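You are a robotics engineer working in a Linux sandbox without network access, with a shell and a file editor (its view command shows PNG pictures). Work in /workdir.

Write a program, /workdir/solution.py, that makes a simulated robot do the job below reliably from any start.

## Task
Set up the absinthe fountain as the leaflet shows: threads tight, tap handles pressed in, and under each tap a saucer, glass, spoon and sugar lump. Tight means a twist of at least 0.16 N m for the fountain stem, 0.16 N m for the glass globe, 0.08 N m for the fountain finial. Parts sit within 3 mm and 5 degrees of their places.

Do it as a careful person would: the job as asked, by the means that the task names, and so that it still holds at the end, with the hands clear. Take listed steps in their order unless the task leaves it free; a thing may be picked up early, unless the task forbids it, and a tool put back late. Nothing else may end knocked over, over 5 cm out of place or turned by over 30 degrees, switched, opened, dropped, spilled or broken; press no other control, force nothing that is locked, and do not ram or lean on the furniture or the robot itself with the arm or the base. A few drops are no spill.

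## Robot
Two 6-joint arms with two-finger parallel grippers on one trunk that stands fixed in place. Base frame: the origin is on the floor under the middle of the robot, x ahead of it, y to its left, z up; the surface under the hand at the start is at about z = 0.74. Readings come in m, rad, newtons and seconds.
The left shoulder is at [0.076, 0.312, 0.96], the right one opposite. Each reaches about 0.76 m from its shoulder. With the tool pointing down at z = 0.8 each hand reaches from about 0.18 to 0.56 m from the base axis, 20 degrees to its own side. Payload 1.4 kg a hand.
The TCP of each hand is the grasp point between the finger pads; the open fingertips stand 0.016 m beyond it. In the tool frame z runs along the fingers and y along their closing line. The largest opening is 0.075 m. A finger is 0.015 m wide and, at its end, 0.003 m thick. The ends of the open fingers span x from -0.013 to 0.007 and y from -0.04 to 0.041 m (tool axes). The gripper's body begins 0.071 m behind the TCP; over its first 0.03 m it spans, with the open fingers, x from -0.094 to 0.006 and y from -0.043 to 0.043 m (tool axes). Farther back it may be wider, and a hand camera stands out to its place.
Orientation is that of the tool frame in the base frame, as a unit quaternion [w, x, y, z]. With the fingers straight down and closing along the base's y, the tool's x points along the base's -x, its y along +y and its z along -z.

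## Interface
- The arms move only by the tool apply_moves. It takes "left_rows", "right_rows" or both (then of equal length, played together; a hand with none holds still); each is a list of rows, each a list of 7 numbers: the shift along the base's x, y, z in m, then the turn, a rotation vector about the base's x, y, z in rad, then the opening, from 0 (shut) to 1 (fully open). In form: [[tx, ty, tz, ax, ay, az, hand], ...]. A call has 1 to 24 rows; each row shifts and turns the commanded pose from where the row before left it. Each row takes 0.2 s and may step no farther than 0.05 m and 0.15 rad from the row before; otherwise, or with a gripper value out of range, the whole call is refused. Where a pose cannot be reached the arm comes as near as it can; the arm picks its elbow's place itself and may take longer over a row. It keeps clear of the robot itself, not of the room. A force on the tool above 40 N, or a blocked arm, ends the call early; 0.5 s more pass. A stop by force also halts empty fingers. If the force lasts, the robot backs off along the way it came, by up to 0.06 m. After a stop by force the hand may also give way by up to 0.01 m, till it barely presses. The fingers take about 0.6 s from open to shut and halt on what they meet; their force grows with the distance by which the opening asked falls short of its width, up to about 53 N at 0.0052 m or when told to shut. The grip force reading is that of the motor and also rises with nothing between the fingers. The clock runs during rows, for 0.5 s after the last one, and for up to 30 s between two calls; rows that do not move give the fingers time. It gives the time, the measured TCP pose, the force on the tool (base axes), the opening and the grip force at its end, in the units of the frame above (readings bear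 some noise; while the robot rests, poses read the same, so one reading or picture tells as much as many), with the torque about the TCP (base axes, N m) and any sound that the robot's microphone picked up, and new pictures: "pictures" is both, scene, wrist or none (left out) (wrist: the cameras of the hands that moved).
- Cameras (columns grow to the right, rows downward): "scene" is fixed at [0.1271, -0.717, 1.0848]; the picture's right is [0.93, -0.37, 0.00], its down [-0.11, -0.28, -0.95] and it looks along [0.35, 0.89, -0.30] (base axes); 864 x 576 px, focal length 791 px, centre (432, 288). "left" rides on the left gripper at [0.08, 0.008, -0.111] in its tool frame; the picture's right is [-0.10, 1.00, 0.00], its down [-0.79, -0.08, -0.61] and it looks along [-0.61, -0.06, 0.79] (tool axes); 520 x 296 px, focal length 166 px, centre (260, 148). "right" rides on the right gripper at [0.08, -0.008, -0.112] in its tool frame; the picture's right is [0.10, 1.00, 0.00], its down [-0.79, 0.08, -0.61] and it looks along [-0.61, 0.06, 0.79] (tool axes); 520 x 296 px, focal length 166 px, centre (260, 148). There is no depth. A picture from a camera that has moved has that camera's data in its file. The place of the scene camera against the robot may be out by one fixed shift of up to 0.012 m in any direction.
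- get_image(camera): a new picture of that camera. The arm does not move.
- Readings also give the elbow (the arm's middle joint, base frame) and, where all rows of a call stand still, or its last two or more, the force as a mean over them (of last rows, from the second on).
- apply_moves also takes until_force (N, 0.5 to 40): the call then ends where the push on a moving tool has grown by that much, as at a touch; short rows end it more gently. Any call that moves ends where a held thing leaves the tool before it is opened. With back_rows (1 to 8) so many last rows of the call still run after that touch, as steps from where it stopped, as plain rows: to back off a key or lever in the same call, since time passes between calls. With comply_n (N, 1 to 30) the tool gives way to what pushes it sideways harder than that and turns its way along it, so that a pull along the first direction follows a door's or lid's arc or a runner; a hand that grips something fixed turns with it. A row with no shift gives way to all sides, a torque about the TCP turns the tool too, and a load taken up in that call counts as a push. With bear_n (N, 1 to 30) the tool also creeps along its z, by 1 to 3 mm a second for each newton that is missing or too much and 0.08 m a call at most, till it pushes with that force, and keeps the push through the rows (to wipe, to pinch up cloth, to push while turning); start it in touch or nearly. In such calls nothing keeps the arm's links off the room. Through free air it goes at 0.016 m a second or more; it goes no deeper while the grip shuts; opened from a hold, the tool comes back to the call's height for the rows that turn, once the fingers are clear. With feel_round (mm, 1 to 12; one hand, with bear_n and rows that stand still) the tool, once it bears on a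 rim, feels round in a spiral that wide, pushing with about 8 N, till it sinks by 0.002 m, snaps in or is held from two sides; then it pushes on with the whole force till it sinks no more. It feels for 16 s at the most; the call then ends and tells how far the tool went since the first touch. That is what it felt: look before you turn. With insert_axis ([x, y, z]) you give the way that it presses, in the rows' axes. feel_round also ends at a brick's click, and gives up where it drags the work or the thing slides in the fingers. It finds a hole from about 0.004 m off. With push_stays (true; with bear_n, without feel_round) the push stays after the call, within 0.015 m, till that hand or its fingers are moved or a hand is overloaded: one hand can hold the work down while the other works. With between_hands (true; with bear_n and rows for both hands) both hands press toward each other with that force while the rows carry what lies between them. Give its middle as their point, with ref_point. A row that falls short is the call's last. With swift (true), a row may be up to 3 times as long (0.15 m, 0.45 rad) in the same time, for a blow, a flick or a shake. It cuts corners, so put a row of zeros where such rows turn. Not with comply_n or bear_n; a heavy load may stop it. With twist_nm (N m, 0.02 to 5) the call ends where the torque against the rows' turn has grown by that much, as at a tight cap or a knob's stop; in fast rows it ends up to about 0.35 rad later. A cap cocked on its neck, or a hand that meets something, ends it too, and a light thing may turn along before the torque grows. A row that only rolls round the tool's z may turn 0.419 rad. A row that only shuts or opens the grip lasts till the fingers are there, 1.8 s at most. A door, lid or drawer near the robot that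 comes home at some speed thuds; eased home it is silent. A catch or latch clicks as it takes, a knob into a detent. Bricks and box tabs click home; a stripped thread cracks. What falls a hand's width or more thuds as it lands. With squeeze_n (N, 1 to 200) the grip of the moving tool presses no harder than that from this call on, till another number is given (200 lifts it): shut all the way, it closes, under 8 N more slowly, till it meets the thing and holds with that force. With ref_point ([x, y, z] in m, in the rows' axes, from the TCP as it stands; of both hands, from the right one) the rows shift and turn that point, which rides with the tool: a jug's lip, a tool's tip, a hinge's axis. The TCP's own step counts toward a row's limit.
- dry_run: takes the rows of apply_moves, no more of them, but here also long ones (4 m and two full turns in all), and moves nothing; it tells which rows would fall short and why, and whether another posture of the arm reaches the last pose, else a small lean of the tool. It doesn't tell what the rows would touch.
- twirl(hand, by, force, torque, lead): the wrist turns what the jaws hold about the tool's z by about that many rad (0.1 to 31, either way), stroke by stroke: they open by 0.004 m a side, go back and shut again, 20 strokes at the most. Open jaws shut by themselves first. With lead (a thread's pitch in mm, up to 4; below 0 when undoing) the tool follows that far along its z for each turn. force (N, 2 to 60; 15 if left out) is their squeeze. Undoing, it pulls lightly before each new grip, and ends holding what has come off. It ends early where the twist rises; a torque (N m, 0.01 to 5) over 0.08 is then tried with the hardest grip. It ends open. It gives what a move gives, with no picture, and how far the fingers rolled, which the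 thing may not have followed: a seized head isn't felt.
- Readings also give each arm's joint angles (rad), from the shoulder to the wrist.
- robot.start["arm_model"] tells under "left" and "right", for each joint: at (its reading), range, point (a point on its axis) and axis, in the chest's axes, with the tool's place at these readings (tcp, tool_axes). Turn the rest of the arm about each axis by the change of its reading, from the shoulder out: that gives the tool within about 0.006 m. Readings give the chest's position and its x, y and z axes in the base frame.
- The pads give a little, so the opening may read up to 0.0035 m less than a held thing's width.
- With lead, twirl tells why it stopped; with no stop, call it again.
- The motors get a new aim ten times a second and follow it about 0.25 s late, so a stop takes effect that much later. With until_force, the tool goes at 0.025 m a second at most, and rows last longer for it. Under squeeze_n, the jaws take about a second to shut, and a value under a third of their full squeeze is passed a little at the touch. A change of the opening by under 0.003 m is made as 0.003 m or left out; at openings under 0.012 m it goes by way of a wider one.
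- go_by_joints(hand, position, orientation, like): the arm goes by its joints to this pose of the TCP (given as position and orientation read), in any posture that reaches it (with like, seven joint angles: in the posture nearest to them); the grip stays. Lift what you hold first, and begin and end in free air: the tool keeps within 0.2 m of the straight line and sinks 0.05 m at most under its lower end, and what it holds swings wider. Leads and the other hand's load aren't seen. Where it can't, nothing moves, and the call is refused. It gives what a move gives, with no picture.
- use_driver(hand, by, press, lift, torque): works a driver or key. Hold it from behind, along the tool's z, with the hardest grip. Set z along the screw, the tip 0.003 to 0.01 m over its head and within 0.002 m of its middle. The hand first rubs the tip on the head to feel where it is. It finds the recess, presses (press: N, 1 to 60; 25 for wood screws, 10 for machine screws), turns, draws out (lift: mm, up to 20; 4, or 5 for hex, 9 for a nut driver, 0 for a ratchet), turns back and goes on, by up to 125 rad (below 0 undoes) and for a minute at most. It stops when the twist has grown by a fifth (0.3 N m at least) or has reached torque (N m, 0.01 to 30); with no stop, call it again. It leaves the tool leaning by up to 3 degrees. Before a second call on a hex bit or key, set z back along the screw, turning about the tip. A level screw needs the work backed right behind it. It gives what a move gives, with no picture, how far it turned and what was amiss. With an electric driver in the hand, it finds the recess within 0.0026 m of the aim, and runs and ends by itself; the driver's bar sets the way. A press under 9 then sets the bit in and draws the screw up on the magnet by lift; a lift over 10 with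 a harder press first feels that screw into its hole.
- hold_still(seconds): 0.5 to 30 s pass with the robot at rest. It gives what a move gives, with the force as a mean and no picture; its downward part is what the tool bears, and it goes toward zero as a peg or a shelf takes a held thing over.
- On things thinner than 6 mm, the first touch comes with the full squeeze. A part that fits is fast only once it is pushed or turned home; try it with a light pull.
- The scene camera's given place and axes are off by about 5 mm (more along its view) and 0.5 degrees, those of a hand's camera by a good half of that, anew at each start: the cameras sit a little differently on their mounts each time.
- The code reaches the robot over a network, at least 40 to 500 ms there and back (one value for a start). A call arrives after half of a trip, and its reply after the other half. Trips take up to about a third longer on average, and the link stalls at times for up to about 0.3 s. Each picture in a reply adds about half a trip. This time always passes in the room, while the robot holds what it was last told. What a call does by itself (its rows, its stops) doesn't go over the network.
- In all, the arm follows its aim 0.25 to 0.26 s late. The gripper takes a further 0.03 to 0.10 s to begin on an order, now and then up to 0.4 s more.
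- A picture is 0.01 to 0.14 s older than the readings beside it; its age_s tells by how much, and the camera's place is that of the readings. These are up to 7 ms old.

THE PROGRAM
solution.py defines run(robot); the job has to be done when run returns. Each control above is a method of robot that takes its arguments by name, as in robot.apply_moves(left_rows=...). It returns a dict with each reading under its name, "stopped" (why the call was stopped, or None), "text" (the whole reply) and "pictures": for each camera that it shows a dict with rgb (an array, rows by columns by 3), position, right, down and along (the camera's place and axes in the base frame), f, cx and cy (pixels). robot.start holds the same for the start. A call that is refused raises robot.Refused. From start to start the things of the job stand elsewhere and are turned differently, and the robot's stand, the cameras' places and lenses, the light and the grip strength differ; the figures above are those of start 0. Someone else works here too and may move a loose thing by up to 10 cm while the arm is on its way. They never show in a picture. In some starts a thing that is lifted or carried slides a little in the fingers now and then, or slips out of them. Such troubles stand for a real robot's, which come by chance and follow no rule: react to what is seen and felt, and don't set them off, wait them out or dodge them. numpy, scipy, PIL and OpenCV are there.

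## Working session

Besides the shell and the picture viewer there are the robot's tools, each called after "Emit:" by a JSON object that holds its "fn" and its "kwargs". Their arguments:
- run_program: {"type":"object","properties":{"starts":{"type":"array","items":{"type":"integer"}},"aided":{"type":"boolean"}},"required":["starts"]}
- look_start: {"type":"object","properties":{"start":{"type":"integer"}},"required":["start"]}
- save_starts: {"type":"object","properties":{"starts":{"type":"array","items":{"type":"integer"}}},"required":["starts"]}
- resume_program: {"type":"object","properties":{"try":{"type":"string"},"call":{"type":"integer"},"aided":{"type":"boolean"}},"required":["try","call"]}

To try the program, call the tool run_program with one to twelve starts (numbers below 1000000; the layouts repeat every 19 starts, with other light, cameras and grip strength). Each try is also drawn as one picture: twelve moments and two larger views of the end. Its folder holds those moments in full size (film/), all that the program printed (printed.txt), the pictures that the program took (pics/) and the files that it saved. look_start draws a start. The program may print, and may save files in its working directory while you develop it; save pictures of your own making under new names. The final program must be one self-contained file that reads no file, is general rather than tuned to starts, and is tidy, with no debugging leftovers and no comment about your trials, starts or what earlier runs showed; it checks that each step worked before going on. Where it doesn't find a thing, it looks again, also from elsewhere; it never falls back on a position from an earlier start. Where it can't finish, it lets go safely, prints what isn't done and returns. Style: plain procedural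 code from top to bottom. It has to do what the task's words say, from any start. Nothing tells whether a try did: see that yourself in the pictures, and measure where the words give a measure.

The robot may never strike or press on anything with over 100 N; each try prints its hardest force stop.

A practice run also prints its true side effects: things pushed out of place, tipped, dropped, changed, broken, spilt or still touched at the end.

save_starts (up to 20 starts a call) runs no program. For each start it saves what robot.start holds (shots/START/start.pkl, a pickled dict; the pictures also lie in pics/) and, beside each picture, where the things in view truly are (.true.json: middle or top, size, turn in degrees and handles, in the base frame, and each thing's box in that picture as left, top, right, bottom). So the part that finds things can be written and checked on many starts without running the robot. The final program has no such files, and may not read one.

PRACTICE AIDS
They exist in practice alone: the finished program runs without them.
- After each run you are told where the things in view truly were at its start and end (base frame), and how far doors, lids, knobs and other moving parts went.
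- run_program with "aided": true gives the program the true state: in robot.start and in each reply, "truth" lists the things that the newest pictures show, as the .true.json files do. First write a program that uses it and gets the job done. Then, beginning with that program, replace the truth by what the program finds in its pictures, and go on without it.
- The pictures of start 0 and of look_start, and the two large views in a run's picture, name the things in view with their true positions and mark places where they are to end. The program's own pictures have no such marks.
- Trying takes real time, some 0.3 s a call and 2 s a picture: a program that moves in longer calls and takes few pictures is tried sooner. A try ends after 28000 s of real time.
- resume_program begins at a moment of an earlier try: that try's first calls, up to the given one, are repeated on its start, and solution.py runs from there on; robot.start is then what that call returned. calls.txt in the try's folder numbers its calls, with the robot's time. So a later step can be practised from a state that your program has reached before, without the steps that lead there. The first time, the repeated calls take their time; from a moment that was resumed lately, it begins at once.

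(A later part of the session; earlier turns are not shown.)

```bash
cd /workdir; cat src/parts.py src/arm.py
```

```text
GOLD, STEEL, GLASS, WHITE, WOOD, RED, BLUE, BLACK, GREY = range(9)
ALONG_X = (0, 90, 0)
FINGER_CORNERS = [(x, y, z) for z, back, thick in ((16, -9, 3), (-40, -60, 19), (-52, -94, 24), (-68, -94, 24))
                  for x in (6, back) for y in (0, thick)]
FINGERS = {side: shape(hull(np.multiply(FINGER_CORNERS, (1, side, 1)), GREY)) for side in (1, -1)}
HAND_BODY = shape(block((-94, -45, -100), (4, 45, -66), GREY), rod(32, -170, -100, GREY, at(-44)))


def hand_parts(opening):
    return [(form, at(y=500 * side * opening)) for side, form in FINGERS.items()] + [(HAND_BODY, np.eye(4))]


def tap(side):
    turn = at(turn=(0, 0, 90 - 90 * side))
    return [rod(4.9, 15, 79, GOLD, turn @ at(z=9.2, turn=ALONG_X)),
            lathe([(0, 0), (7.4, 0), (9.3, 3), (9.3, 22.4), (5.8, 22.4), (4.8, 21.4), (4.8, 8), (0, 8)], GOLD, turn @ at(86)),
            rod(3, 93, 111, GOLD, turn @ at(z=9.5, turn=ALONG_X)),
            rod(3, -1, 11, GOLD, turn @ at(111, 0, 9.2, (0, 135, 0))),
            rod(3, -11.8, 3, GOLD, turn @ at(118))]


def edgeless(piece):
    piece.links = piece.links[:0]
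    return piece


def part(*pieces, folds=0, mass=0.0, rests=((0, 0, 0),)):
    """A kind of thing, upright as it is assembled.

    Folds counts its like turns about the upright (0: round). Rests are the ways it lies on the table,
    each a tilt and a spin in degrees and the height of its support in mm.
    """
    form = shape(*pieces, folds=folds, mass=mass, rests=[])
    form.weight_at = form.skin.mean(0)
    for tilt, spin, height in rests:
        turned = at(turn=(0, tilt, 0)) @ at(turn=(0, 0, spin))
        low = carry(turned, form.links[:, 0])[:, 2].min()
        form.rests.append(pose(p=np.r_[-carry(turned, form.centre)[:2], height / 1000 - low]) @ turned)
    return form


SHAPES = {
    "leaflet": part(block((0, -210, 0), (2, 210, 304), WHITE, at(z=1, turn=(0, 30, 0))),
                    edgeless(block((2, -210, 0), (192, 210, 1), GREY)),
                    edgeless(hull([(x, y, z) for x, z in ((4, 0), (124, 208), (192, 0)) for y in (-126, 126)], GREY)), folds=1),
    "plinth": part(block((-175, -62.5, 0), (175, 62.5, 20), WHITE),
                   lathe([(0, 20), (3.7, 20), (3.7, 30.5), (2.9, 31.5), (2.9, 33), (0, 33)], GOLD),
                   *[lathe([(36.2, 17), (37.2, 17), (37.2, 20), (36.2, 20)], STEEL, at(x), solid=False) for x in (-117.5, 117.5)],
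                   folds=2),
    "stem": part(lathe([(4.4, 0), (22.9, 0), (22.9, 5), (15.7, 10), (10.9, 18), (8.9, 30), (9.2, 50), (13.4, 70), (15.5, 90),
                        (13.3, 110), (9.9, 135), (8.5, 160), (8.3, 190), (14.4, 200), (14.4, 210), (4.2, 210), (4.2, 237), (3, 240),
                        (0, 240), (0, 14), (4.4, 14)], GOLD), mass=0.46, rests=((0, 0, 0), (92.4, 0, 0))),
    "bar": part(lathe([(5.2, 0), (15.5, 0), (17.8, 3.5), (17.8, 15), (16.3, 18.4), (5.2, 18.4)], GOLD), *tap(1), *tap(-1),
                folds=2, mass=0.15, rests=((0, 0, 19.7),)),
    "bar stand": part(block((-60, -23.5, 0), (60, 23.5, 15.3), WOOD), rod(15.8, 15.3, 31.5, WOOD), folds=2),
    "washer": part(lathe([(5.4, 0), (15.9, 0), (15.9, 3), (5.4, 3)], RED), mass=0.003, rests=((0, 0, 16), (0, 0, 0))),
    "washer stand": part(lathe([(0, 0), (21.8, 0), (21.8, 6), (8.7, 6), (8.7, 16), (4, 16), (4, 23), (0, 23)], WOOD)),
    "globe": part(lathe([(5, 0), (25, 0), (25, 4), (21, 7), (29, 16), (0, 16), (0, 12), (5, 12)], GOLD),
                  lathe([(29, 16), (42, 30), (52.5, 52), (55, 72), (50.5, 98), (40.5, 116), (31, 129), (33, 140), (30, 140),
                         (28, 128), (47, 98), (52, 70), (39, 31), (28, 20)], GLASS, inside_from=8),
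                  mass=0.3, rests=((0, 0, 0), (66, 0, 0))),
    "handle": part(lathe([(0, 0), (3.7, 0), (4.5, 1), (4.5, 13.7), (7.9, 13.7), (7.9, 17), (0, 17)], GOLD),
                   block((-10.8, -2.7, 17), (10.8, 2.7, 35), BLACK), folds=2, mass=0.015, rests=((105, 90, 0), (0, 0, 4.3))),
    "holder": part(block((-51.5, -20, 0), (51.5, 20, 18), WOOD), folds=2),
    "guard": part(lathe([(0, 0), (25, 0), (25, 3), (2.9, 4.5), (2.9, 101), (6.7, 101), (6.7, 112.6), (0, 112.6)], STEEL), mass=0.04),
    "lid": part(lathe([(0, 0), (27.8, 0), (27.8, 7.6), (36.2, 7.6), (36.2, 15.6), (28, 21.5), (14, 26.6), (2.2, 28), (2.2, 36.6),
                       (0, 36.6)], GOLD), mass=0.08),
    "finial": part(lathe([(2.4, 0), (9.1, 0), (9.1, 3.2), (6.6, 7), (10.8, 12.2), (10.8, 22.5), (4.7, 30), (0, 33), (0, 10),
                          (2.4, 10)], GOLD), mass=0.03, rests=((90, 0, 0), (0, 0, 0))),
    "saucer": part(lathe([(0, 0), (34.5, 0), (35.5, 5), (50, 15.6), (48.6, 17.8), (33.5, 7.5), (32.5, 4.3), (0, 4.3)], WHITE),
                   lathe([(50, 15.6), (52.3, 15.6), (52.3, 18.2), (48.6, 18.2)], BLUE), mass=0.09),
    "glass": part(lathe([(0, 0), (30.5, 0), (30.5, 2), (6.5, 7), (5.8, 25), (14.5, 36), (20.6, 50), (18.8, 61), (26, 78),
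                         (30.5, 100), (34, 124.5), (32, 124.5), (24, 78), (17, 50), (0, 38)], GLASS, inside_from=11), mass=0.15),
    "spoon": part(slab([(47.5, 0), (19.7, 21), (-27.4, 21), (-42.7, 4.6), (-42.7, -4.6), (-27.4, -21), (19.7, -21)], 0, 2, STEEL),
                  slab([(-40, 4.6), (-108, 6.6), (-111.3, 3), (-111.3, -3), (-108, -6.6), (-40, -4.6)], 0, 2, STEEL),
                  folds=1, mass=0.025, rests=((0, 0, 12), (0, 0, 0))),
    "rack": part(block((40, -75, 0), (50, 75, 12), WOOD), block((-50, -75, 0), (-40, 75, 12), WOOD),
                 block((-42, -8, 0), (42, 8, 4), WOOD), folds=2),
    "sugar": part(block((-7.8, -7.8, 0), (7.8, 7.8, 16), WHITE), folds=4, mass=0.004, rests=((0, 0, 4), (0, 0, 0))),
    "dish": part(lathe([(0, 0), (34.4, 0), (39, 7.5), (37, 8.2), (32.6, 4), (0, 4)], STEEL)),
}
BALL = part(lathe([(56 * np.sin(a), 56 - 56 * np.cos(a)) for a in np.linspace(0, np.pi, 13)], GLASS), rests=((0, 0, 0), (0, 0, 13)))
TABLE_HALF = np.array([0.25, 0.6])
TABLE = shape(block((-250, -600, -30), (250, 600, 0), GREY))
SURROUNDINGS = shape(block((-250, -1300, -300), (250, 600, 0), GREY), block((252, -1500, -300), (600, 1500, 900), GREY),
                     block((218, -1500, 70), (260, 1500, 115), GREY), block((-250, -1300, 0), (250, -680, 200), GREY))
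STIFFNESS = np.array([80.0, 80.0, 80.0, 10.0, 10.0, 10.0])
STICTION = np.array([2.5, 3.5, 3.5, 3.5, 3.0, 2.5]) * 1e-3
LINK_MASSES = [(1, 1.47, (0, 0, 0.132)), (2, 0.98, (0.12, 0, 0.054)), (3, 0.47, (0.06, 0, 0)),
               (4, 0.4, (0, 0, 0)), (5, 0.7, (-0.035, 0, -0.09))]
MAX_GAP = 0.075

S = Bag(robot=None, now=None, aim={}, gap={}, sag={}, held={}, offset={}, flex={}, mount={}, things={}, views=[], fields={}, grips={})


class Trouble(Exception):
    """A step did not go as planned and has to be tried again."""


def jacobian(hand, q, point=None):
    """Turn (first three rows) and shift of a point riding on the tool, for each joint."""
    frames, s = links(hand, q), SIDE[hand]
    point = frames[5][..., :3, 3] if point is None else point
    axes = np.stack([k * f[..., :3, i] for f, i, k in zip(frames, (2, 1, 1, 1, 2, 2), (-s, 1, 1, 1, s, -s))], -2)
    origins = np.stack([frames[k][..., :3, 3] for k in (0, 1, 2, 3, 4, 4)], -2)
    return np.swapaxes(np.concatenate([axes, np.cross(axes, point[..., None, :] - origins)], -1), -1, -2)


def own_torque(hand, q):
    frames, torque = links(hand, q), np.zeros(np.shape(q))
    for k, mass, centre in LINK_MASSES:
        torque[..., :k + 1] -= 9.81 * mass * jacobian(hand, q, carry(frames[k], np.array(centre, float)))[..., 5, :k + 1]
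    return torque


def load_torque(hand, q):
    held = S.held[hand]
    if held is None:
        return np.zeros(np.shape(q))
    return -9.81 * held.mass * jacobian(hand, q, carry(fk(hand, q) @ held.in_hand, held.shape.weight_at))[..., 5, :]


def bend(hand, q):
    """What the true joint angles have beyond the read ones."""
    return S.offset[hand] + S.flex[hand] * (own_torque(hand, q) + load_torque(hand, q))


def read_joints(hand):
    q = np.array(S.now[hand + "_joint angles"])[JOINTS]
    J = jacobian(hand, q)[3:]
    return q + J.T @ np.linalg.solve(J @ J.T + 0.05 * np.eye(3), S.now[hand + "_position"] - fk(hand, q)[:3, 3])


def joints(hand):
    q = read_joints(hand)
    return q + bend(hand, q)


def tool(hand):
    return fk(hand, joints(hand))


def gap(hand):
    return S.now[hand + "_finger_gap"]


def call(name, **arguments):
    S.now = getattr(S.robot, name)(**arguments)
    return S.now


def motor_aim(hand, q, wrench=np.zeros(6)):
    """The joint command that holds the true joint angles q against the load, and exerts a twist and a push."""
    read = q - bend(hand, q)
    return read + S.sag[hand] + (wrench @ jacobian(hand, q) - load_torque(hand, read)) / STIFFNESS


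def rows_to(hand, aims, gaps):
    T = np.concatenate([S.aim[hand][None], fk(hand, np.clip(aims, Q_LOW + 0.02, Q_HIGH - 0.02))])
    turns = rotvec(T[1:, :3, :3] @ np.swapaxes(T[:-1, :3, :3], 1, 2))
    return np.c_[np.diff(T[:, :3, 3], axis=0), turns, np.clip(np.broadcast_to(gaps, len(turns)) / MAX_GAP, 0, 1)], T[1:]


def send(hand, aims, gaps=None, **options):
    """Plays a list of joint commands, one for each row; tells why it stopped early, if it did."""
    gaps = S.gap[hand] if gaps is None else np.asarray(gaps, float)
    rows, poses = rows_to(hand, np.atleast_2d(aims), gaps)
    call("apply_moves", **{hand + "_rows": rows.tolist()}, pictures="none", **options)
    S.aim[hand], S.gap[hand] = poses[-1], float(np.ravel(gaps)[-1])
    if S.now["stopped"] or "short" in S.now["text"]:
        S.aim[hand] = fk(hand, read_joints(hand))
        return S.now["stopped"] or "fell short"
    return None


def aimed(hand):
    return ik(hand, S.aim[hand])[0]


def follow(hand, path, speed=1.0, wrench=np.zeros(6), **options):
    """Moves through true joint angles, easing in and out; speed 1 is about 0.17 m a second."""
    path = np.concatenate([aimed(hand)[None], motor_aim(hand, np.atleast_2d(path), wrench)])
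    fine = np.concatenate([np.linspace(a, b, 12, endpoint=False) for a, b in zip(path, path[1:])] + [path[-1:]])
    T = fk(hand, fine)
    turn = np.linalg.norm(rotvec(T[1:, :3, :3] @ np.swapaxes(T[:-1, :3, :3], 1, 2)), axis=1)
    cost = np.maximum(np.linalg.norm(np.diff(T[:, :3, 3], axis=0), axis=1) / 0.034, turn / 0.135)
    far = np.r_[0, np.cumsum(np.maximum(cost, np.abs(np.diff(fine, axis=0)).max(1) / 0.16) + 1e-9)] / speed
    legs = int(np.ceil(far[-1] / 21))
    for leg in range(legs):
        count = int(np.ceil(far[-1] / legs)) + 2
        pace = np.minimum(1, np.minimum(np.arange(1, count + 1), np.arange(count, 0, -1)) / 2.5)
        at = (leg + np.cumsum(pace) / pace.sum()) * far[-1] / legs
        aims = np.stack([np.interp(at, far, fine[:, j]) for j in range(6)], 1)
        step = np.diff(np.r_[aimed(hand)[None], aims], axis=0)
        stopped = send(hand, aims + STICTION * np.tanh(np.cumsum(step[::-1], 0)[::-1] / 0.004) * (speed < 0.6), **options)
        if stopped:
            return stopped
    return None


def settle(hand, goal, point=np.zeros(3), tolerance=0.0008, tries=7):
    """Brings a point that rides on the tool precisely to where it is at the goal's true joint angles."""
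    for turn in range(tries):
        q = joints(hand)
        here = carry(fk(hand, q), point)
        miss, step = carry(fk(hand, goal), point) - here, (goal - q) * (np.abs(goal - q) > 0.012)
        if norm(miss) < tolerance * (1 + turn / 10) and np.abs(step).max() < 0.025:
            break
        J = jacobian(hand, q, here)[3:]
        step[:3] += np.linalg.solve(J[:, :3].T @ J[:, :3] + 0.002 * np.eye(3), J[:, :3].T @ (miss - J @ step))
        send(hand, [aimed(hand) + np.clip(step, -0.04, 0.04)] * 2)
    S.sag[hand] = S.sag[hand] + aimed(hand) - motor_aim(hand, goal)
```

```bash
cd /workdir; cat src/calib.py src/sight.py src/survey.py
```

```text
CAMERA_AXES = [[-0.0976, 0.9952, 0.0], [-0.7868, -0.0772, -0.6123], [-0.6094, -0.0598, 0.7906]]
CAMERA_PLACE = (0.080, 0.0079, -0.1115)
USUAL_FLEX = rad([0.0, 0.042, 0.025, 0.32, 0.62, 0.35])


def nominal_mount(hand):
    s = SIDE[hand]
    u, _, vt = np.linalg.svd(np.array(CAMERA_AXES).T * [[s, 1, 1], [1, s, s], [s, 1, 1]])
    return pose(u @ vt, np.multiply(CAMERA_PLACE, (1, s, 1)))


def snap(hand):
    """A new picture of a hand's camera, with all that is needed to place it."""
    picture = S.robot.get_image(camera=hand)["pictures"][hand]
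    q = read_joints(hand)
    view = Bag(hand=hand, rgb=np.asarray(picture["rgb"], np.uint8), f=picture["f"], read=q, gap=gap(hand),
               centre=np.array([picture["cx"], picture["cy"]]) - 0.5, torque=own_torque(hand, q) + load_torque(hand, q),
               time=S.now["clock"], gaps={h: gap(h) for h in HANDS}, facing=read_joints(other(hand)))
    view.facing_torque = own_torque(other(hand), view.facing) + load_torque(other(hand), view.facing)
    place_view(view)
    prepare(view)
    S.views.append(view)
    return view


def place_view(view, play=0.0):
    view.q = view.read + S.offset[view.hand] + S.flex[view.hand] * view.torque + play
    view.tool = fk(view.hand, view.q)
    view.pose = view.tool @ S.mount[view.hand]
    partner = other(view.hand)
    q = view.facing + S.offset[partner] + S.flex[partner] * view.facing_torque
    view.tools = {view.hand: view.tool, partner: fk(partner, q)}
    view.arm = np.c_[arm_balls(partner, q, 0), RADII][np.r_[:ARM_COUNT, -7:0]]


def project(view, points):
    """Pixels and depths of points in the base frame."""
    local = (points - view.pose[:3, 3]) @ view.pose[:3, :3]
    return local[..., :2] / np.maximum(local[..., 2:], 1e-3) * view.f + view.centre, local[..., 2]


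def camera_rays(view, pixels):
    return unit(np.concatenate([(pixels - view.centre) / view.f, np.ones(np.shape(pixels)[:-1] + (1,))], -1))


def describe(view):
    grey = (255 * (cv2.cvtColor(view.rgb, cv2.COLOR_RGB2GRAY) / 255) ** 0.7).astype(np.uint8)
    sift = cv2.SIFT_create(900, contrastThreshold=0.015, enable_precise_upscale=True)
    spots, looks = sift.detectAndCompute(grey, cv2.erode(1 - view.mask, np.ones((9, 9))))
    view.spots = camera_rays(view, np.array([k.pt for k in spots]))
    view.sizes = np.array([k.size for k in spots])
    view.looks = np.sqrt(looks / looks.sum(1, keepdims=True))


def match_views(views):
    """Pairs of like spots, as rows of view, spot, view, spot."""
    pairs = []
    for i, a in enumerate(views):
        for j, b in enumerate(views[:i]):
            likeness = a.looks @ b.looks.T
            best = likeness.argmax(1)
            top = np.partition(likeness, -2, 1)[:, -2:]
            ia = np.nonzero((1 - top[:, 1] < 0.62 * (1 - top[:, 0])) & (likeness.argmax(0)[best] == np.arange(len(best))))[0]
            pairs.append(np.c_[np.full(len(ia), i), ia, np.full(len(ia), j), best[ia]])
    return np.concatenate(pairs)


def ray_miss(a, b, base):
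    return (np.cross(a, b) * base).sum(1) / np.sqrt((np.cross(base, a) ** 2 + np.cross(base, b) ** 2).sum(1) + 1e-7)


def calibrate(views, pairs, mount_terms=None):
    """Finds joint offsets, joint flex and camera mounts that make the rays of matched spots meet."""
    count = len(views)
    first = np.cumsum([0] + [len(v.spots) for v in views])
    spots, sizes = np.concatenate([v.spots for v in views]), np.concatenate([v.sizes for v in views])
    ia, ib = first[pairs[:, 0]] + pairs[:, 1], first[pairs[:, 2]] + pairs[:, 3]
    uses = np.bincount(np.r_[ia, ib])
    noise = (0.25 + 0.035 * (sizes[ia] + sizes[ib])) / views[0].f * np.sqrt(spots[ia, 2] * spots[ib, 2])
    spread = np.r_[np.tile(np.r_[rad([2.0, 0.3, 0.3, 3, 3, 3]), 0.2 * USUAL_FLEX + 1e-6, [rad(0.3)] * 3, 0.003, 0.003, 0.005], 2),
                   np.tile(rad([0.04, 0.04, 0.05, 0.08, 0.08, 0.08]), count)]
    x = np.zeros(len(spread))
    for k, hand in enumerate(HANDS):
        change = inv(nominal_mount(hand)) @ S.mount[hand]
        x[18 * k:18 * k + 18] = np.r_[S.offset[hand], S.flex[hand] - USUAL_FLEX, rotvec(change[:3, :3]), change[:3, 3]]
    for tolerance in [40, 30, 20, 15, 10, 7, 5, 4, 3, 2, 2, 2, 2, 2, 0]:
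        for k, hand in enumerate(HANDS):
            own = x[18 * k:18 * k + 18]
            S.offset[hand], S.flex[hand] = own[:6].copy(), USUAL_FLEX + own[6:12]
            S.mount[hand] = nominal_mount(hand) @ pose(rot(own[12:15]), own[15:])
        chain = np.zeros((count, 6, len(x)))
        for i, v in enumerate(views):
            place_view(v, x[36 + 6 * i:42 + 6 * i])
            J, k = jacobian(v.hand, v.q, v.pose[:3, 3]), 18 * HANDS.index(v.hand)
            chain[i, :, k:k + 18] = np.c_[J, J * v.torque, np.kron(np.eye(2), v.pose[:3, :3])]
            chain[i, :, 36 + 6 * i:42 + 6 * i] = J
        poses = np.array([v.pose for v in views])
        a = np.einsum("nij,nj->ni", poses[pairs[:, 0], :3, :3], spots[ia])
        b = np.einsum("nij,nj->ni", poses[pairs[:, 2], :3, :3], spots[ib])
        base = poses[pairs[:, 0], :3, 3] - poses[pairs[:, 2], :3, 3]
        miss = ray_miss(a, b, base)
        if tolerance == 0:
            break
        shifts = np.stack([ray_miss(a, b, base + 1e-6 * e) - miss for e in np.eye(3)], 1) * 1e6
        turns_a = np.stack([ray_miss(a + 1e-6 * np.cross(e, a), b, base) - miss for e in np.eye(3)], 1) * 1e6
        turns_b = -turns_a - np.cross(base, shifts)
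        weight = 1 / (1 + (miss / noise / tolerance) ** 2) / noise / np.sqrt((uses[ia] + uses[ib]) / 2) / max(1, tolerance / 6)
        columns = np.c_[6 * pairs[:, :1] + np.arange(6), 6 * pairs[:, 2:3] + np.arange(6)]
        J = sparse.csr_matrix(((np.c_[turns_a, shifts, turns_b, -shifts] * weight[:, None]).ravel(), columns.ravel(),
                               12 * np.arange(len(miss) + 1)), shape=(len(miss), 6 * count))
        chain = chain.reshape(6 * count, -1)
        H = chain.T @ (J.T @ J).toarray() @ chain + np.diag(spread ** -2.0)
        g = chain.T @ (J.T @ (miss * weight)) + x / spread ** 2
        for k, hand in enumerate(HANDS):
            if mount_terms:
                span = slice(18 * k + 12, 18 * k + 18)
                information, measured = mount_terms[hand]
                H[span, span] += information
                g[span] += information @ (x[span] - measured)
        x -= np.linalg.solve(H, g)
    S.calibration = Bag(x=x, doubt=np.linalg.inv(H)[:36, :36])
    return np.abs(miss) < 2.5 * noise
THIRDS = np.full(3, 1 / 3, np.float32)


def ramp(x, low, high):
    return np.clip((x - low) / (high - low), 0, 1)


def lookup(image, pixels):
    pixels = np.float32(pixels)
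    return cv2.remap(image, pixels[..., 0], pixels[..., 1], cv2.INTER_LINEAR, borderMode=cv2.BORDER_REPLICATE)


def tints(view, rgb):
    """Warmth and yellow-green of colours, whatever their brightness and the camera's cast."""
    red, green, blue = (rgb[..., k] * view.balance[k] for k in range(3))
    total = red + green + blue + 30
    return (red - blue) / total, (green - (red + blue) / 2) / total, total / 3 - 10


def likeness(view, rgb, material):
    """How well colours suit a material, from 0 to 1."""
    warm, green, light = tints(view, rgb)
    if material == GOLD:
        return np.maximum(ramp(warm, 0.08, 0.2) * ramp(green, -0.002, 0.025), ramp(light, 190, 220) * ramp(green, 0.008, 0.025))
    if material == WOOD:
        return ramp(warm, 0.07, 0.14) * ramp(green, 0.025, 0.005) * ramp(green, -0.1, -0.06)
    if material == RED:
        return ramp(green, -0.06, -0.12) * ramp(warm, 0.08, 0.18)
    if material == BLUE:
        return ramp(warm, -0.08, -0.18)
    if material == BLACK:
        return ramp(light, 0.8 * view.level, 0.5 * view.level)
    return ramp(light, 1.2 * view.level, 1.8 * view.level) * ramp(np.abs(warm), 0.14, 0.08)


def prepare(view):
    """Measures a picture's colour cast, the brightness of its greys and its grain."""
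    rgb = np.float32(view.rgb[::3, ::3]).reshape(-1, 3)
    light = rgb.mean(1)
    grey = rgb[(np.ptp(rgb, axis=1) < 0.35 * light) & (light > 25) & (light < 235)]
    ratio = np.median(grey / grey.mean(1, keepdims=True), 0) if len(grey) > 100 else np.ones(3)
    view.mask, view.balance = hand_mask(view), np.float32(1 / ratio)
    view.level = float(np.clip(np.percentile(light, 45), 45, 110))
    view.grain = float(np.median(np.abs(np.diff(np.float32(view.rgb[::4, :, 1]), 2, axis=1)))) / 1.65 + 0.5


def place_in(view, thing):
    return thing.pose if thing.hand is None else view.tools[thing.hand] @ thing.in_hand


def behind_hand(view, points):
    return lookup(view.mask, project(view, np.atleast_2d(points))[0][None])[0] > 0


def screens_before(view, centre, size, skip=()):
    """The pieces of the hands and the known things that may hide something round a point."""
    way = view.pose[:3, 3] - centre
    items = [(t.shape, place_in(view, t), 0.0006) for t in S.things.values() if t.name not in skip and t.since <= view.time]
    items += [(form, view.tools[hand] @ place, -0.0008) for hand in HANDS for form, place in hand_parts(view.gaps[hand])]
    screens = [screen for item in items for screen in opaque(*item)]
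    frames, boxes = np.array([frame for _, frame, _ in screens]), np.array([piece.box for piece, _, _ in screens])
    share = np.linspace(0, 0.95, 20)[:, None]
    line = carry(inv(frames), centre + share * way)
    away = norm(np.maximum(np.maximum(boxes[:, :1] - line, line - boxes[:, 1:]), 0), axis=-1)
    return [screen for screen, near in zip(screens, (away < (1 - share.T) * size + norm(way) / 40).any(1)) if near]


def behind_arm(view, points):
    balls, rays = view.arm[:, :3] - view.pose[:3, 3], points - view.pose[:3, 3]
    along, length = balls @ rays.T, rays ** 2 @ np.ones(3)
    nearest = np.clip(along / length, 0, 1)
    return (nearest * (nearest * length - 2 * along) < (view.arm[:, 3] ** 2 - balls ** 2 @ np.ones(3))[:, None]).any(0)


def in_picture(view, pixels, depth, border=3):
    return (depth > 0.02) & (np.abs(pixels[..., 0] - view.centre[0]) < view.centre[0] - border) & (
        np.abs(pixels[..., 1] - view.centre[1]) < view.centre[1] - border)


def edges_in(view, form, place, screens=(), most=200):
    """The edges of a shape that a picture should show."""
    points, normals, materials, outline = contour(form, place, view.pose[:3, 3])
    pixels, depth = project(view, points)
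    kept = np.nonzero(in_picture(view, pixels, depth))[0]
    spacing = 1.6
    kept = kept[thinned(pixels[kept], spacing)]
    if len(kept) > 1.5 * most:
        kept = kept[thinned(pixels[kept], spacing * len(kept) / most / 1.2)]
    kept = kept[~blocked(opaque(form, place) + list(screens), points[kept], view.pose[:3, 3]) & ~behind_arm(view, points[kept])]
    across = unit((normals[kept] @ view.pose[:3, :3])[:, :2])
    return Bag(points=points[kept], normals=normals[kept], pixels=pixels[kept], depth=depth[kept], across=across,
               materials=materials[kept], outline=outline[kept])


def edge_profiles(view, edges, reach):
    """How strongly the picture shows each edge at offsets across it, in half pixels from -reach to reach."""
    offsets = np.arange(-2 * reach - 3, 2 * reach + 4) / 2
    line = edges.pixels[:, None] + offsets[:, None] * edges.across[:, None]
    along = edges.across[:, None, ::-1] * (0.9, -0.9)
    image = view.rgb
    left, middle, right = (np.float32(lookup(image, line + k * along)) for k in (-1, 0, 1))
    colours = (left + middle + right) / 3
    step = colours[:, 4:-2] - colours[:, 2:-4]
    change = np.sqrt(np.maximum(3 * step ** 2 @ THIRDS - 2 * (step @ THIRDS) ** 2, 0))
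    sideways = np.sqrt((right - left)[:, 3:-3] ** 2 @ THIRDS) / 1.8
    floor = view.grain + 0.045 * (colours[:, 3:-3] @ THIRDS + 20)
    strength = change ** 2 / (change ** 2 + floor ** 2 + 2 * sideways ** 2)
    cue = np.full(strength.shape, 0.3)
    for material in (GOLD, WOOD, RED, BLUE, WHITE):
        rows = (edges.materials == material) & edges.outline
        if rows.any():
            like = likeness(view, colours[rows], material)
            cue[rows] = np.clip(like[:, :-6] - like[:, 6:], -0.4, 1)
    return strength * (0.45 + 0.55 * cue), change


def peaks_of(strength, change):
    """Keeps the strengths only where the change is at its steepest, and tells the offsets of those places."""
    before, here, after = change[:, :-2], change[:, 1:-1], change[:, 2:]
    shift = np.clip((after - before) / np.maximum(2 * (2 * here - before - after), 1e-6), -0.5, 0.5)
    offsets = (np.arange(here.shape[1]) - (here.shape[1] - 1) / 2 + shift) / 2
    return strength[:, 1:-1] * ((here >= before) & (here > after)) * np.sqrt(np.sqrt(here / (here.max(1, keepdims=True) + 1e-6))), offsets


def edge_slopes(view, edges, place):
    """Pixels that each edge moves across itself for a turn about, and a shift along, the shape's own axes."""
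    R = view.pose[:3, :3]
    pull = np.c_[edges.across, -((edges.pixels - view.centre) / view.f * edges.across).sum(1)] @ R.T * (view.f / edges.depth)[:, None]
    return np.c_[np.cross(edges.points - place[:3, 3], pull) @ place[:3, :3], pull @ place[:3, :3]]


def fit(form, start, views, spread, skip=(), hand=None, ranges=(0.004, 0.002, 0.001, 0.0005, 0.0003)):
    """Fits a shape's place to the edges in pictures.

    The place is in the base frame, or in a hand's tool frame. Spread is the covariance of the start,
    as a turn and a shift in the shape's own axes.
    """
    place, prior = start.copy(), np.linalg.inv(spread)
    frames = [np.eye(4) if hand is None else view.tools[hand] for view in views]
    screens = [screens_before(view, carry(frame @ start, form.centre), form.size + 0.01, skip) for view, frame in zip(views, frames)]
    for width in ranges:
        moved = inv(start) @ place
        H, g = prior.copy(), -prior @ np.r_[rotvec(moved[:3, :3]), moved[:3, 3]]
        support, counts = [], []
        for view, frame, before in zip(views, frames, screens):
            seen = frame @ place
            edges = edges_in(view, form, seen, before)
            counts.append(len(edges.points))
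            support.append(0.0)
            if len(edges.points) < 8:
                continue
            scale = view.f / np.median(edges.depth)
            sigma = np.hypot(width * scale, 0.7)
            strength, offsets = peaks_of(*edge_profiles(view, edges, int(min(2.2 * sigma + 2, 24))))
            weights = strength * np.exp(-0.5 * (offsets / sigma) ** 2)
            best = np.arange(len(weights)), weights.argmax(1)
            weight, miss = weights[best] ** 2 / (weights.sum(1) + 0.05), offsets[best]
            support[-1] = (strength * np.exp(-0.5 * (offsets / np.hypot(0.8, 0.0005 * scale)) ** 2)).max(1).mean()
            J = np.c_[edge_slopes(view, edges, seen), edges.across]
            weight = weight / (0.3 + 0.15 * sigma + 0.0002 * scale) ** 2 / max(3, len(weight) / 25)
            shaky = 0.15 if hand == view.hand else np.hypot(0.3, 0.0005 * scale)
            A, b = J.T @ (J * weight[:, None]) + np.diag([0] * 6 + [shaky ** -2] * 2), J.T @ (weight * miss)
            share = A[:6, 6:] @ np.linalg.inv(A[6:, 6:])
            H, g = H + A[:6, :6] - share @ A[6:, :6], g + b[:6] - share @ b[6:]
        step = np.linalg.solve(H, g)
        place = place @ pose(rot(step[:3]), step[3:])
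    support, counts = np.array(support), np.array(counts)
    weights = np.sqrt(np.minimum(counts, 100)) * (counts >= 8)
    return Bag(place=place, spread=np.linalg.inv(H), support=float(support @ weights / (weights.sum() + 1e-9)), each=support, counts=counts)


def doubt(place, shift, lift, tilt, turn, up=EZ):
    """A covariance in a shape's own axes, from spreads (m, rad) across and about the upright."""
    axis = place[:3, :3].T @ up
    along = np.outer(axis, axis)
    result = np.zeros((6, 6))
    result[:3, :3] = turn ** 2 * along + tilt ** 2 * (np.eye(3) - along)
    result[3:, 3:] = lift ** 2 * along + shift ** 2 * (np.eye(3) - along)
    return result
TABLE_Z = 0.74
SURVEY = {
    "left": [(0.32, 0.40, 0.93, 10, 100, 10), (0.34, 0.50, 0.95, -50, 90, -40), (0.42, 0.61, 0.95, -30, 50, -30),
             (0.40, 0.68, 0.94, 30, 70, 20), (0.45, 0.58, 0.94, 40, 60, -20), (0.32, 0.58, 1.15, 10, 50, 60),
             (0.38, 0.56, 0.93, -10, 40, -10), (0.30, 0.49, 0.93, -10, 55, -70), (0.45, 0.30, 0.93, 30, 45, -40),
             (0.45, 0.33, 0.93, -60, 90, 50), (0.45, 0.11, 0.93, -60, 45, 20), (0.35, 0.11, 0.93, 0, 65, -10),
             (0.35, 0.19, 1.15, 0, 50, 50), (0.36, 0.15, 0.93, 40, 35, 70), (0.42, 0.10, 0.93, -60, 90, -50)],
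    "right": [(0.34, -0.35, 0.95, 90, 85, 60), (0.40, -0.38, 0.93, 60, 40, 20), (0.45, -0.28, 0.93, 70, 95, -50),
              (0.41, -0.01, 1.15, 50, 55, -100), (0.39, 0.11, 0.93, 60, 75, -70), (0.43, 0.15, 1.05, 20, 35, -50),
              (0.38, 0.10, 0.93, 60, 40, -100), (0.40, -0.02, 0.93, 40, 70, 20), (0.29, 0.01, 0.95, -40, 90, -30),
              (0.37, 0.11, 0.93, 50, 75, 50), (0.36, -0.03, 0.95, 10, 45, 70), (0.40, -0.20, 0.93, 50, 40, 60),
              (0.46, -0.10, 0.93, 0, 62, 0), (0.46, -0.26, 0.93, 0, 62, 0), (0.33, -0.22, 0.93, 0, 85, 0)]}


def rest_joints(hand):
    return solve(hand, pose(aim(rad(35) * SIDE[hand], rad(75)), (0.27, 0.47 * SIDE[hand], 1.03)))[0]


def park(hand):
    if np.abs(joints(hand) - rest_joints(hand)).max() > 0.1:
        travel(hand, rest_joints(hand))


def begin(robot):
    S.robot, S.now, S.things, S.views = robot, robot.start, {}, []
    for hand in HANDS:
        S.offset[hand], S.flex[hand], S.mount[hand] = np.zeros(6), USUAL_FLEX.copy(), nominal_mount(hand)
        S.held[hand], S.sag[hand], S.gap[hand], S.aim[hand] = None, np.zeros(6), gap(hand), fk(hand, read_joints(hand))
    add_thing("table", shape(block((150, -1500, 0), (1500, 1500, 1000 * TABLE_Z), GREY)), np.eye(4))
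    add_thing("unknown", shape(block((200, -1500, 700), (1500, 1500, 885), GREY), block((560, -1500, 700), (1500, 1500, 1020), GREY)), np.eye(4))


def survey():
    """Looks over the table from many sides and calibrates both arms from those pictures."""
    park("right")
    for hand in HANDS:
        for k, (x, y, z, *angles) in enumerate(SURVEY[hand]):
            S.gap[hand] = MAX_GAP * (k % 2)
            travel(hand, solve(hand, pose(aim(*rad(angles)), (x, y, z)))[0], 1.05, 0.012)
            send(hand, [aimed(hand)] * 2)
            describe(snap(hand))
        park(hand)
    S.pairs = match_views(S.views)
    S.pairs = S.pairs[calibrate(S.views, S.pairs)]
```

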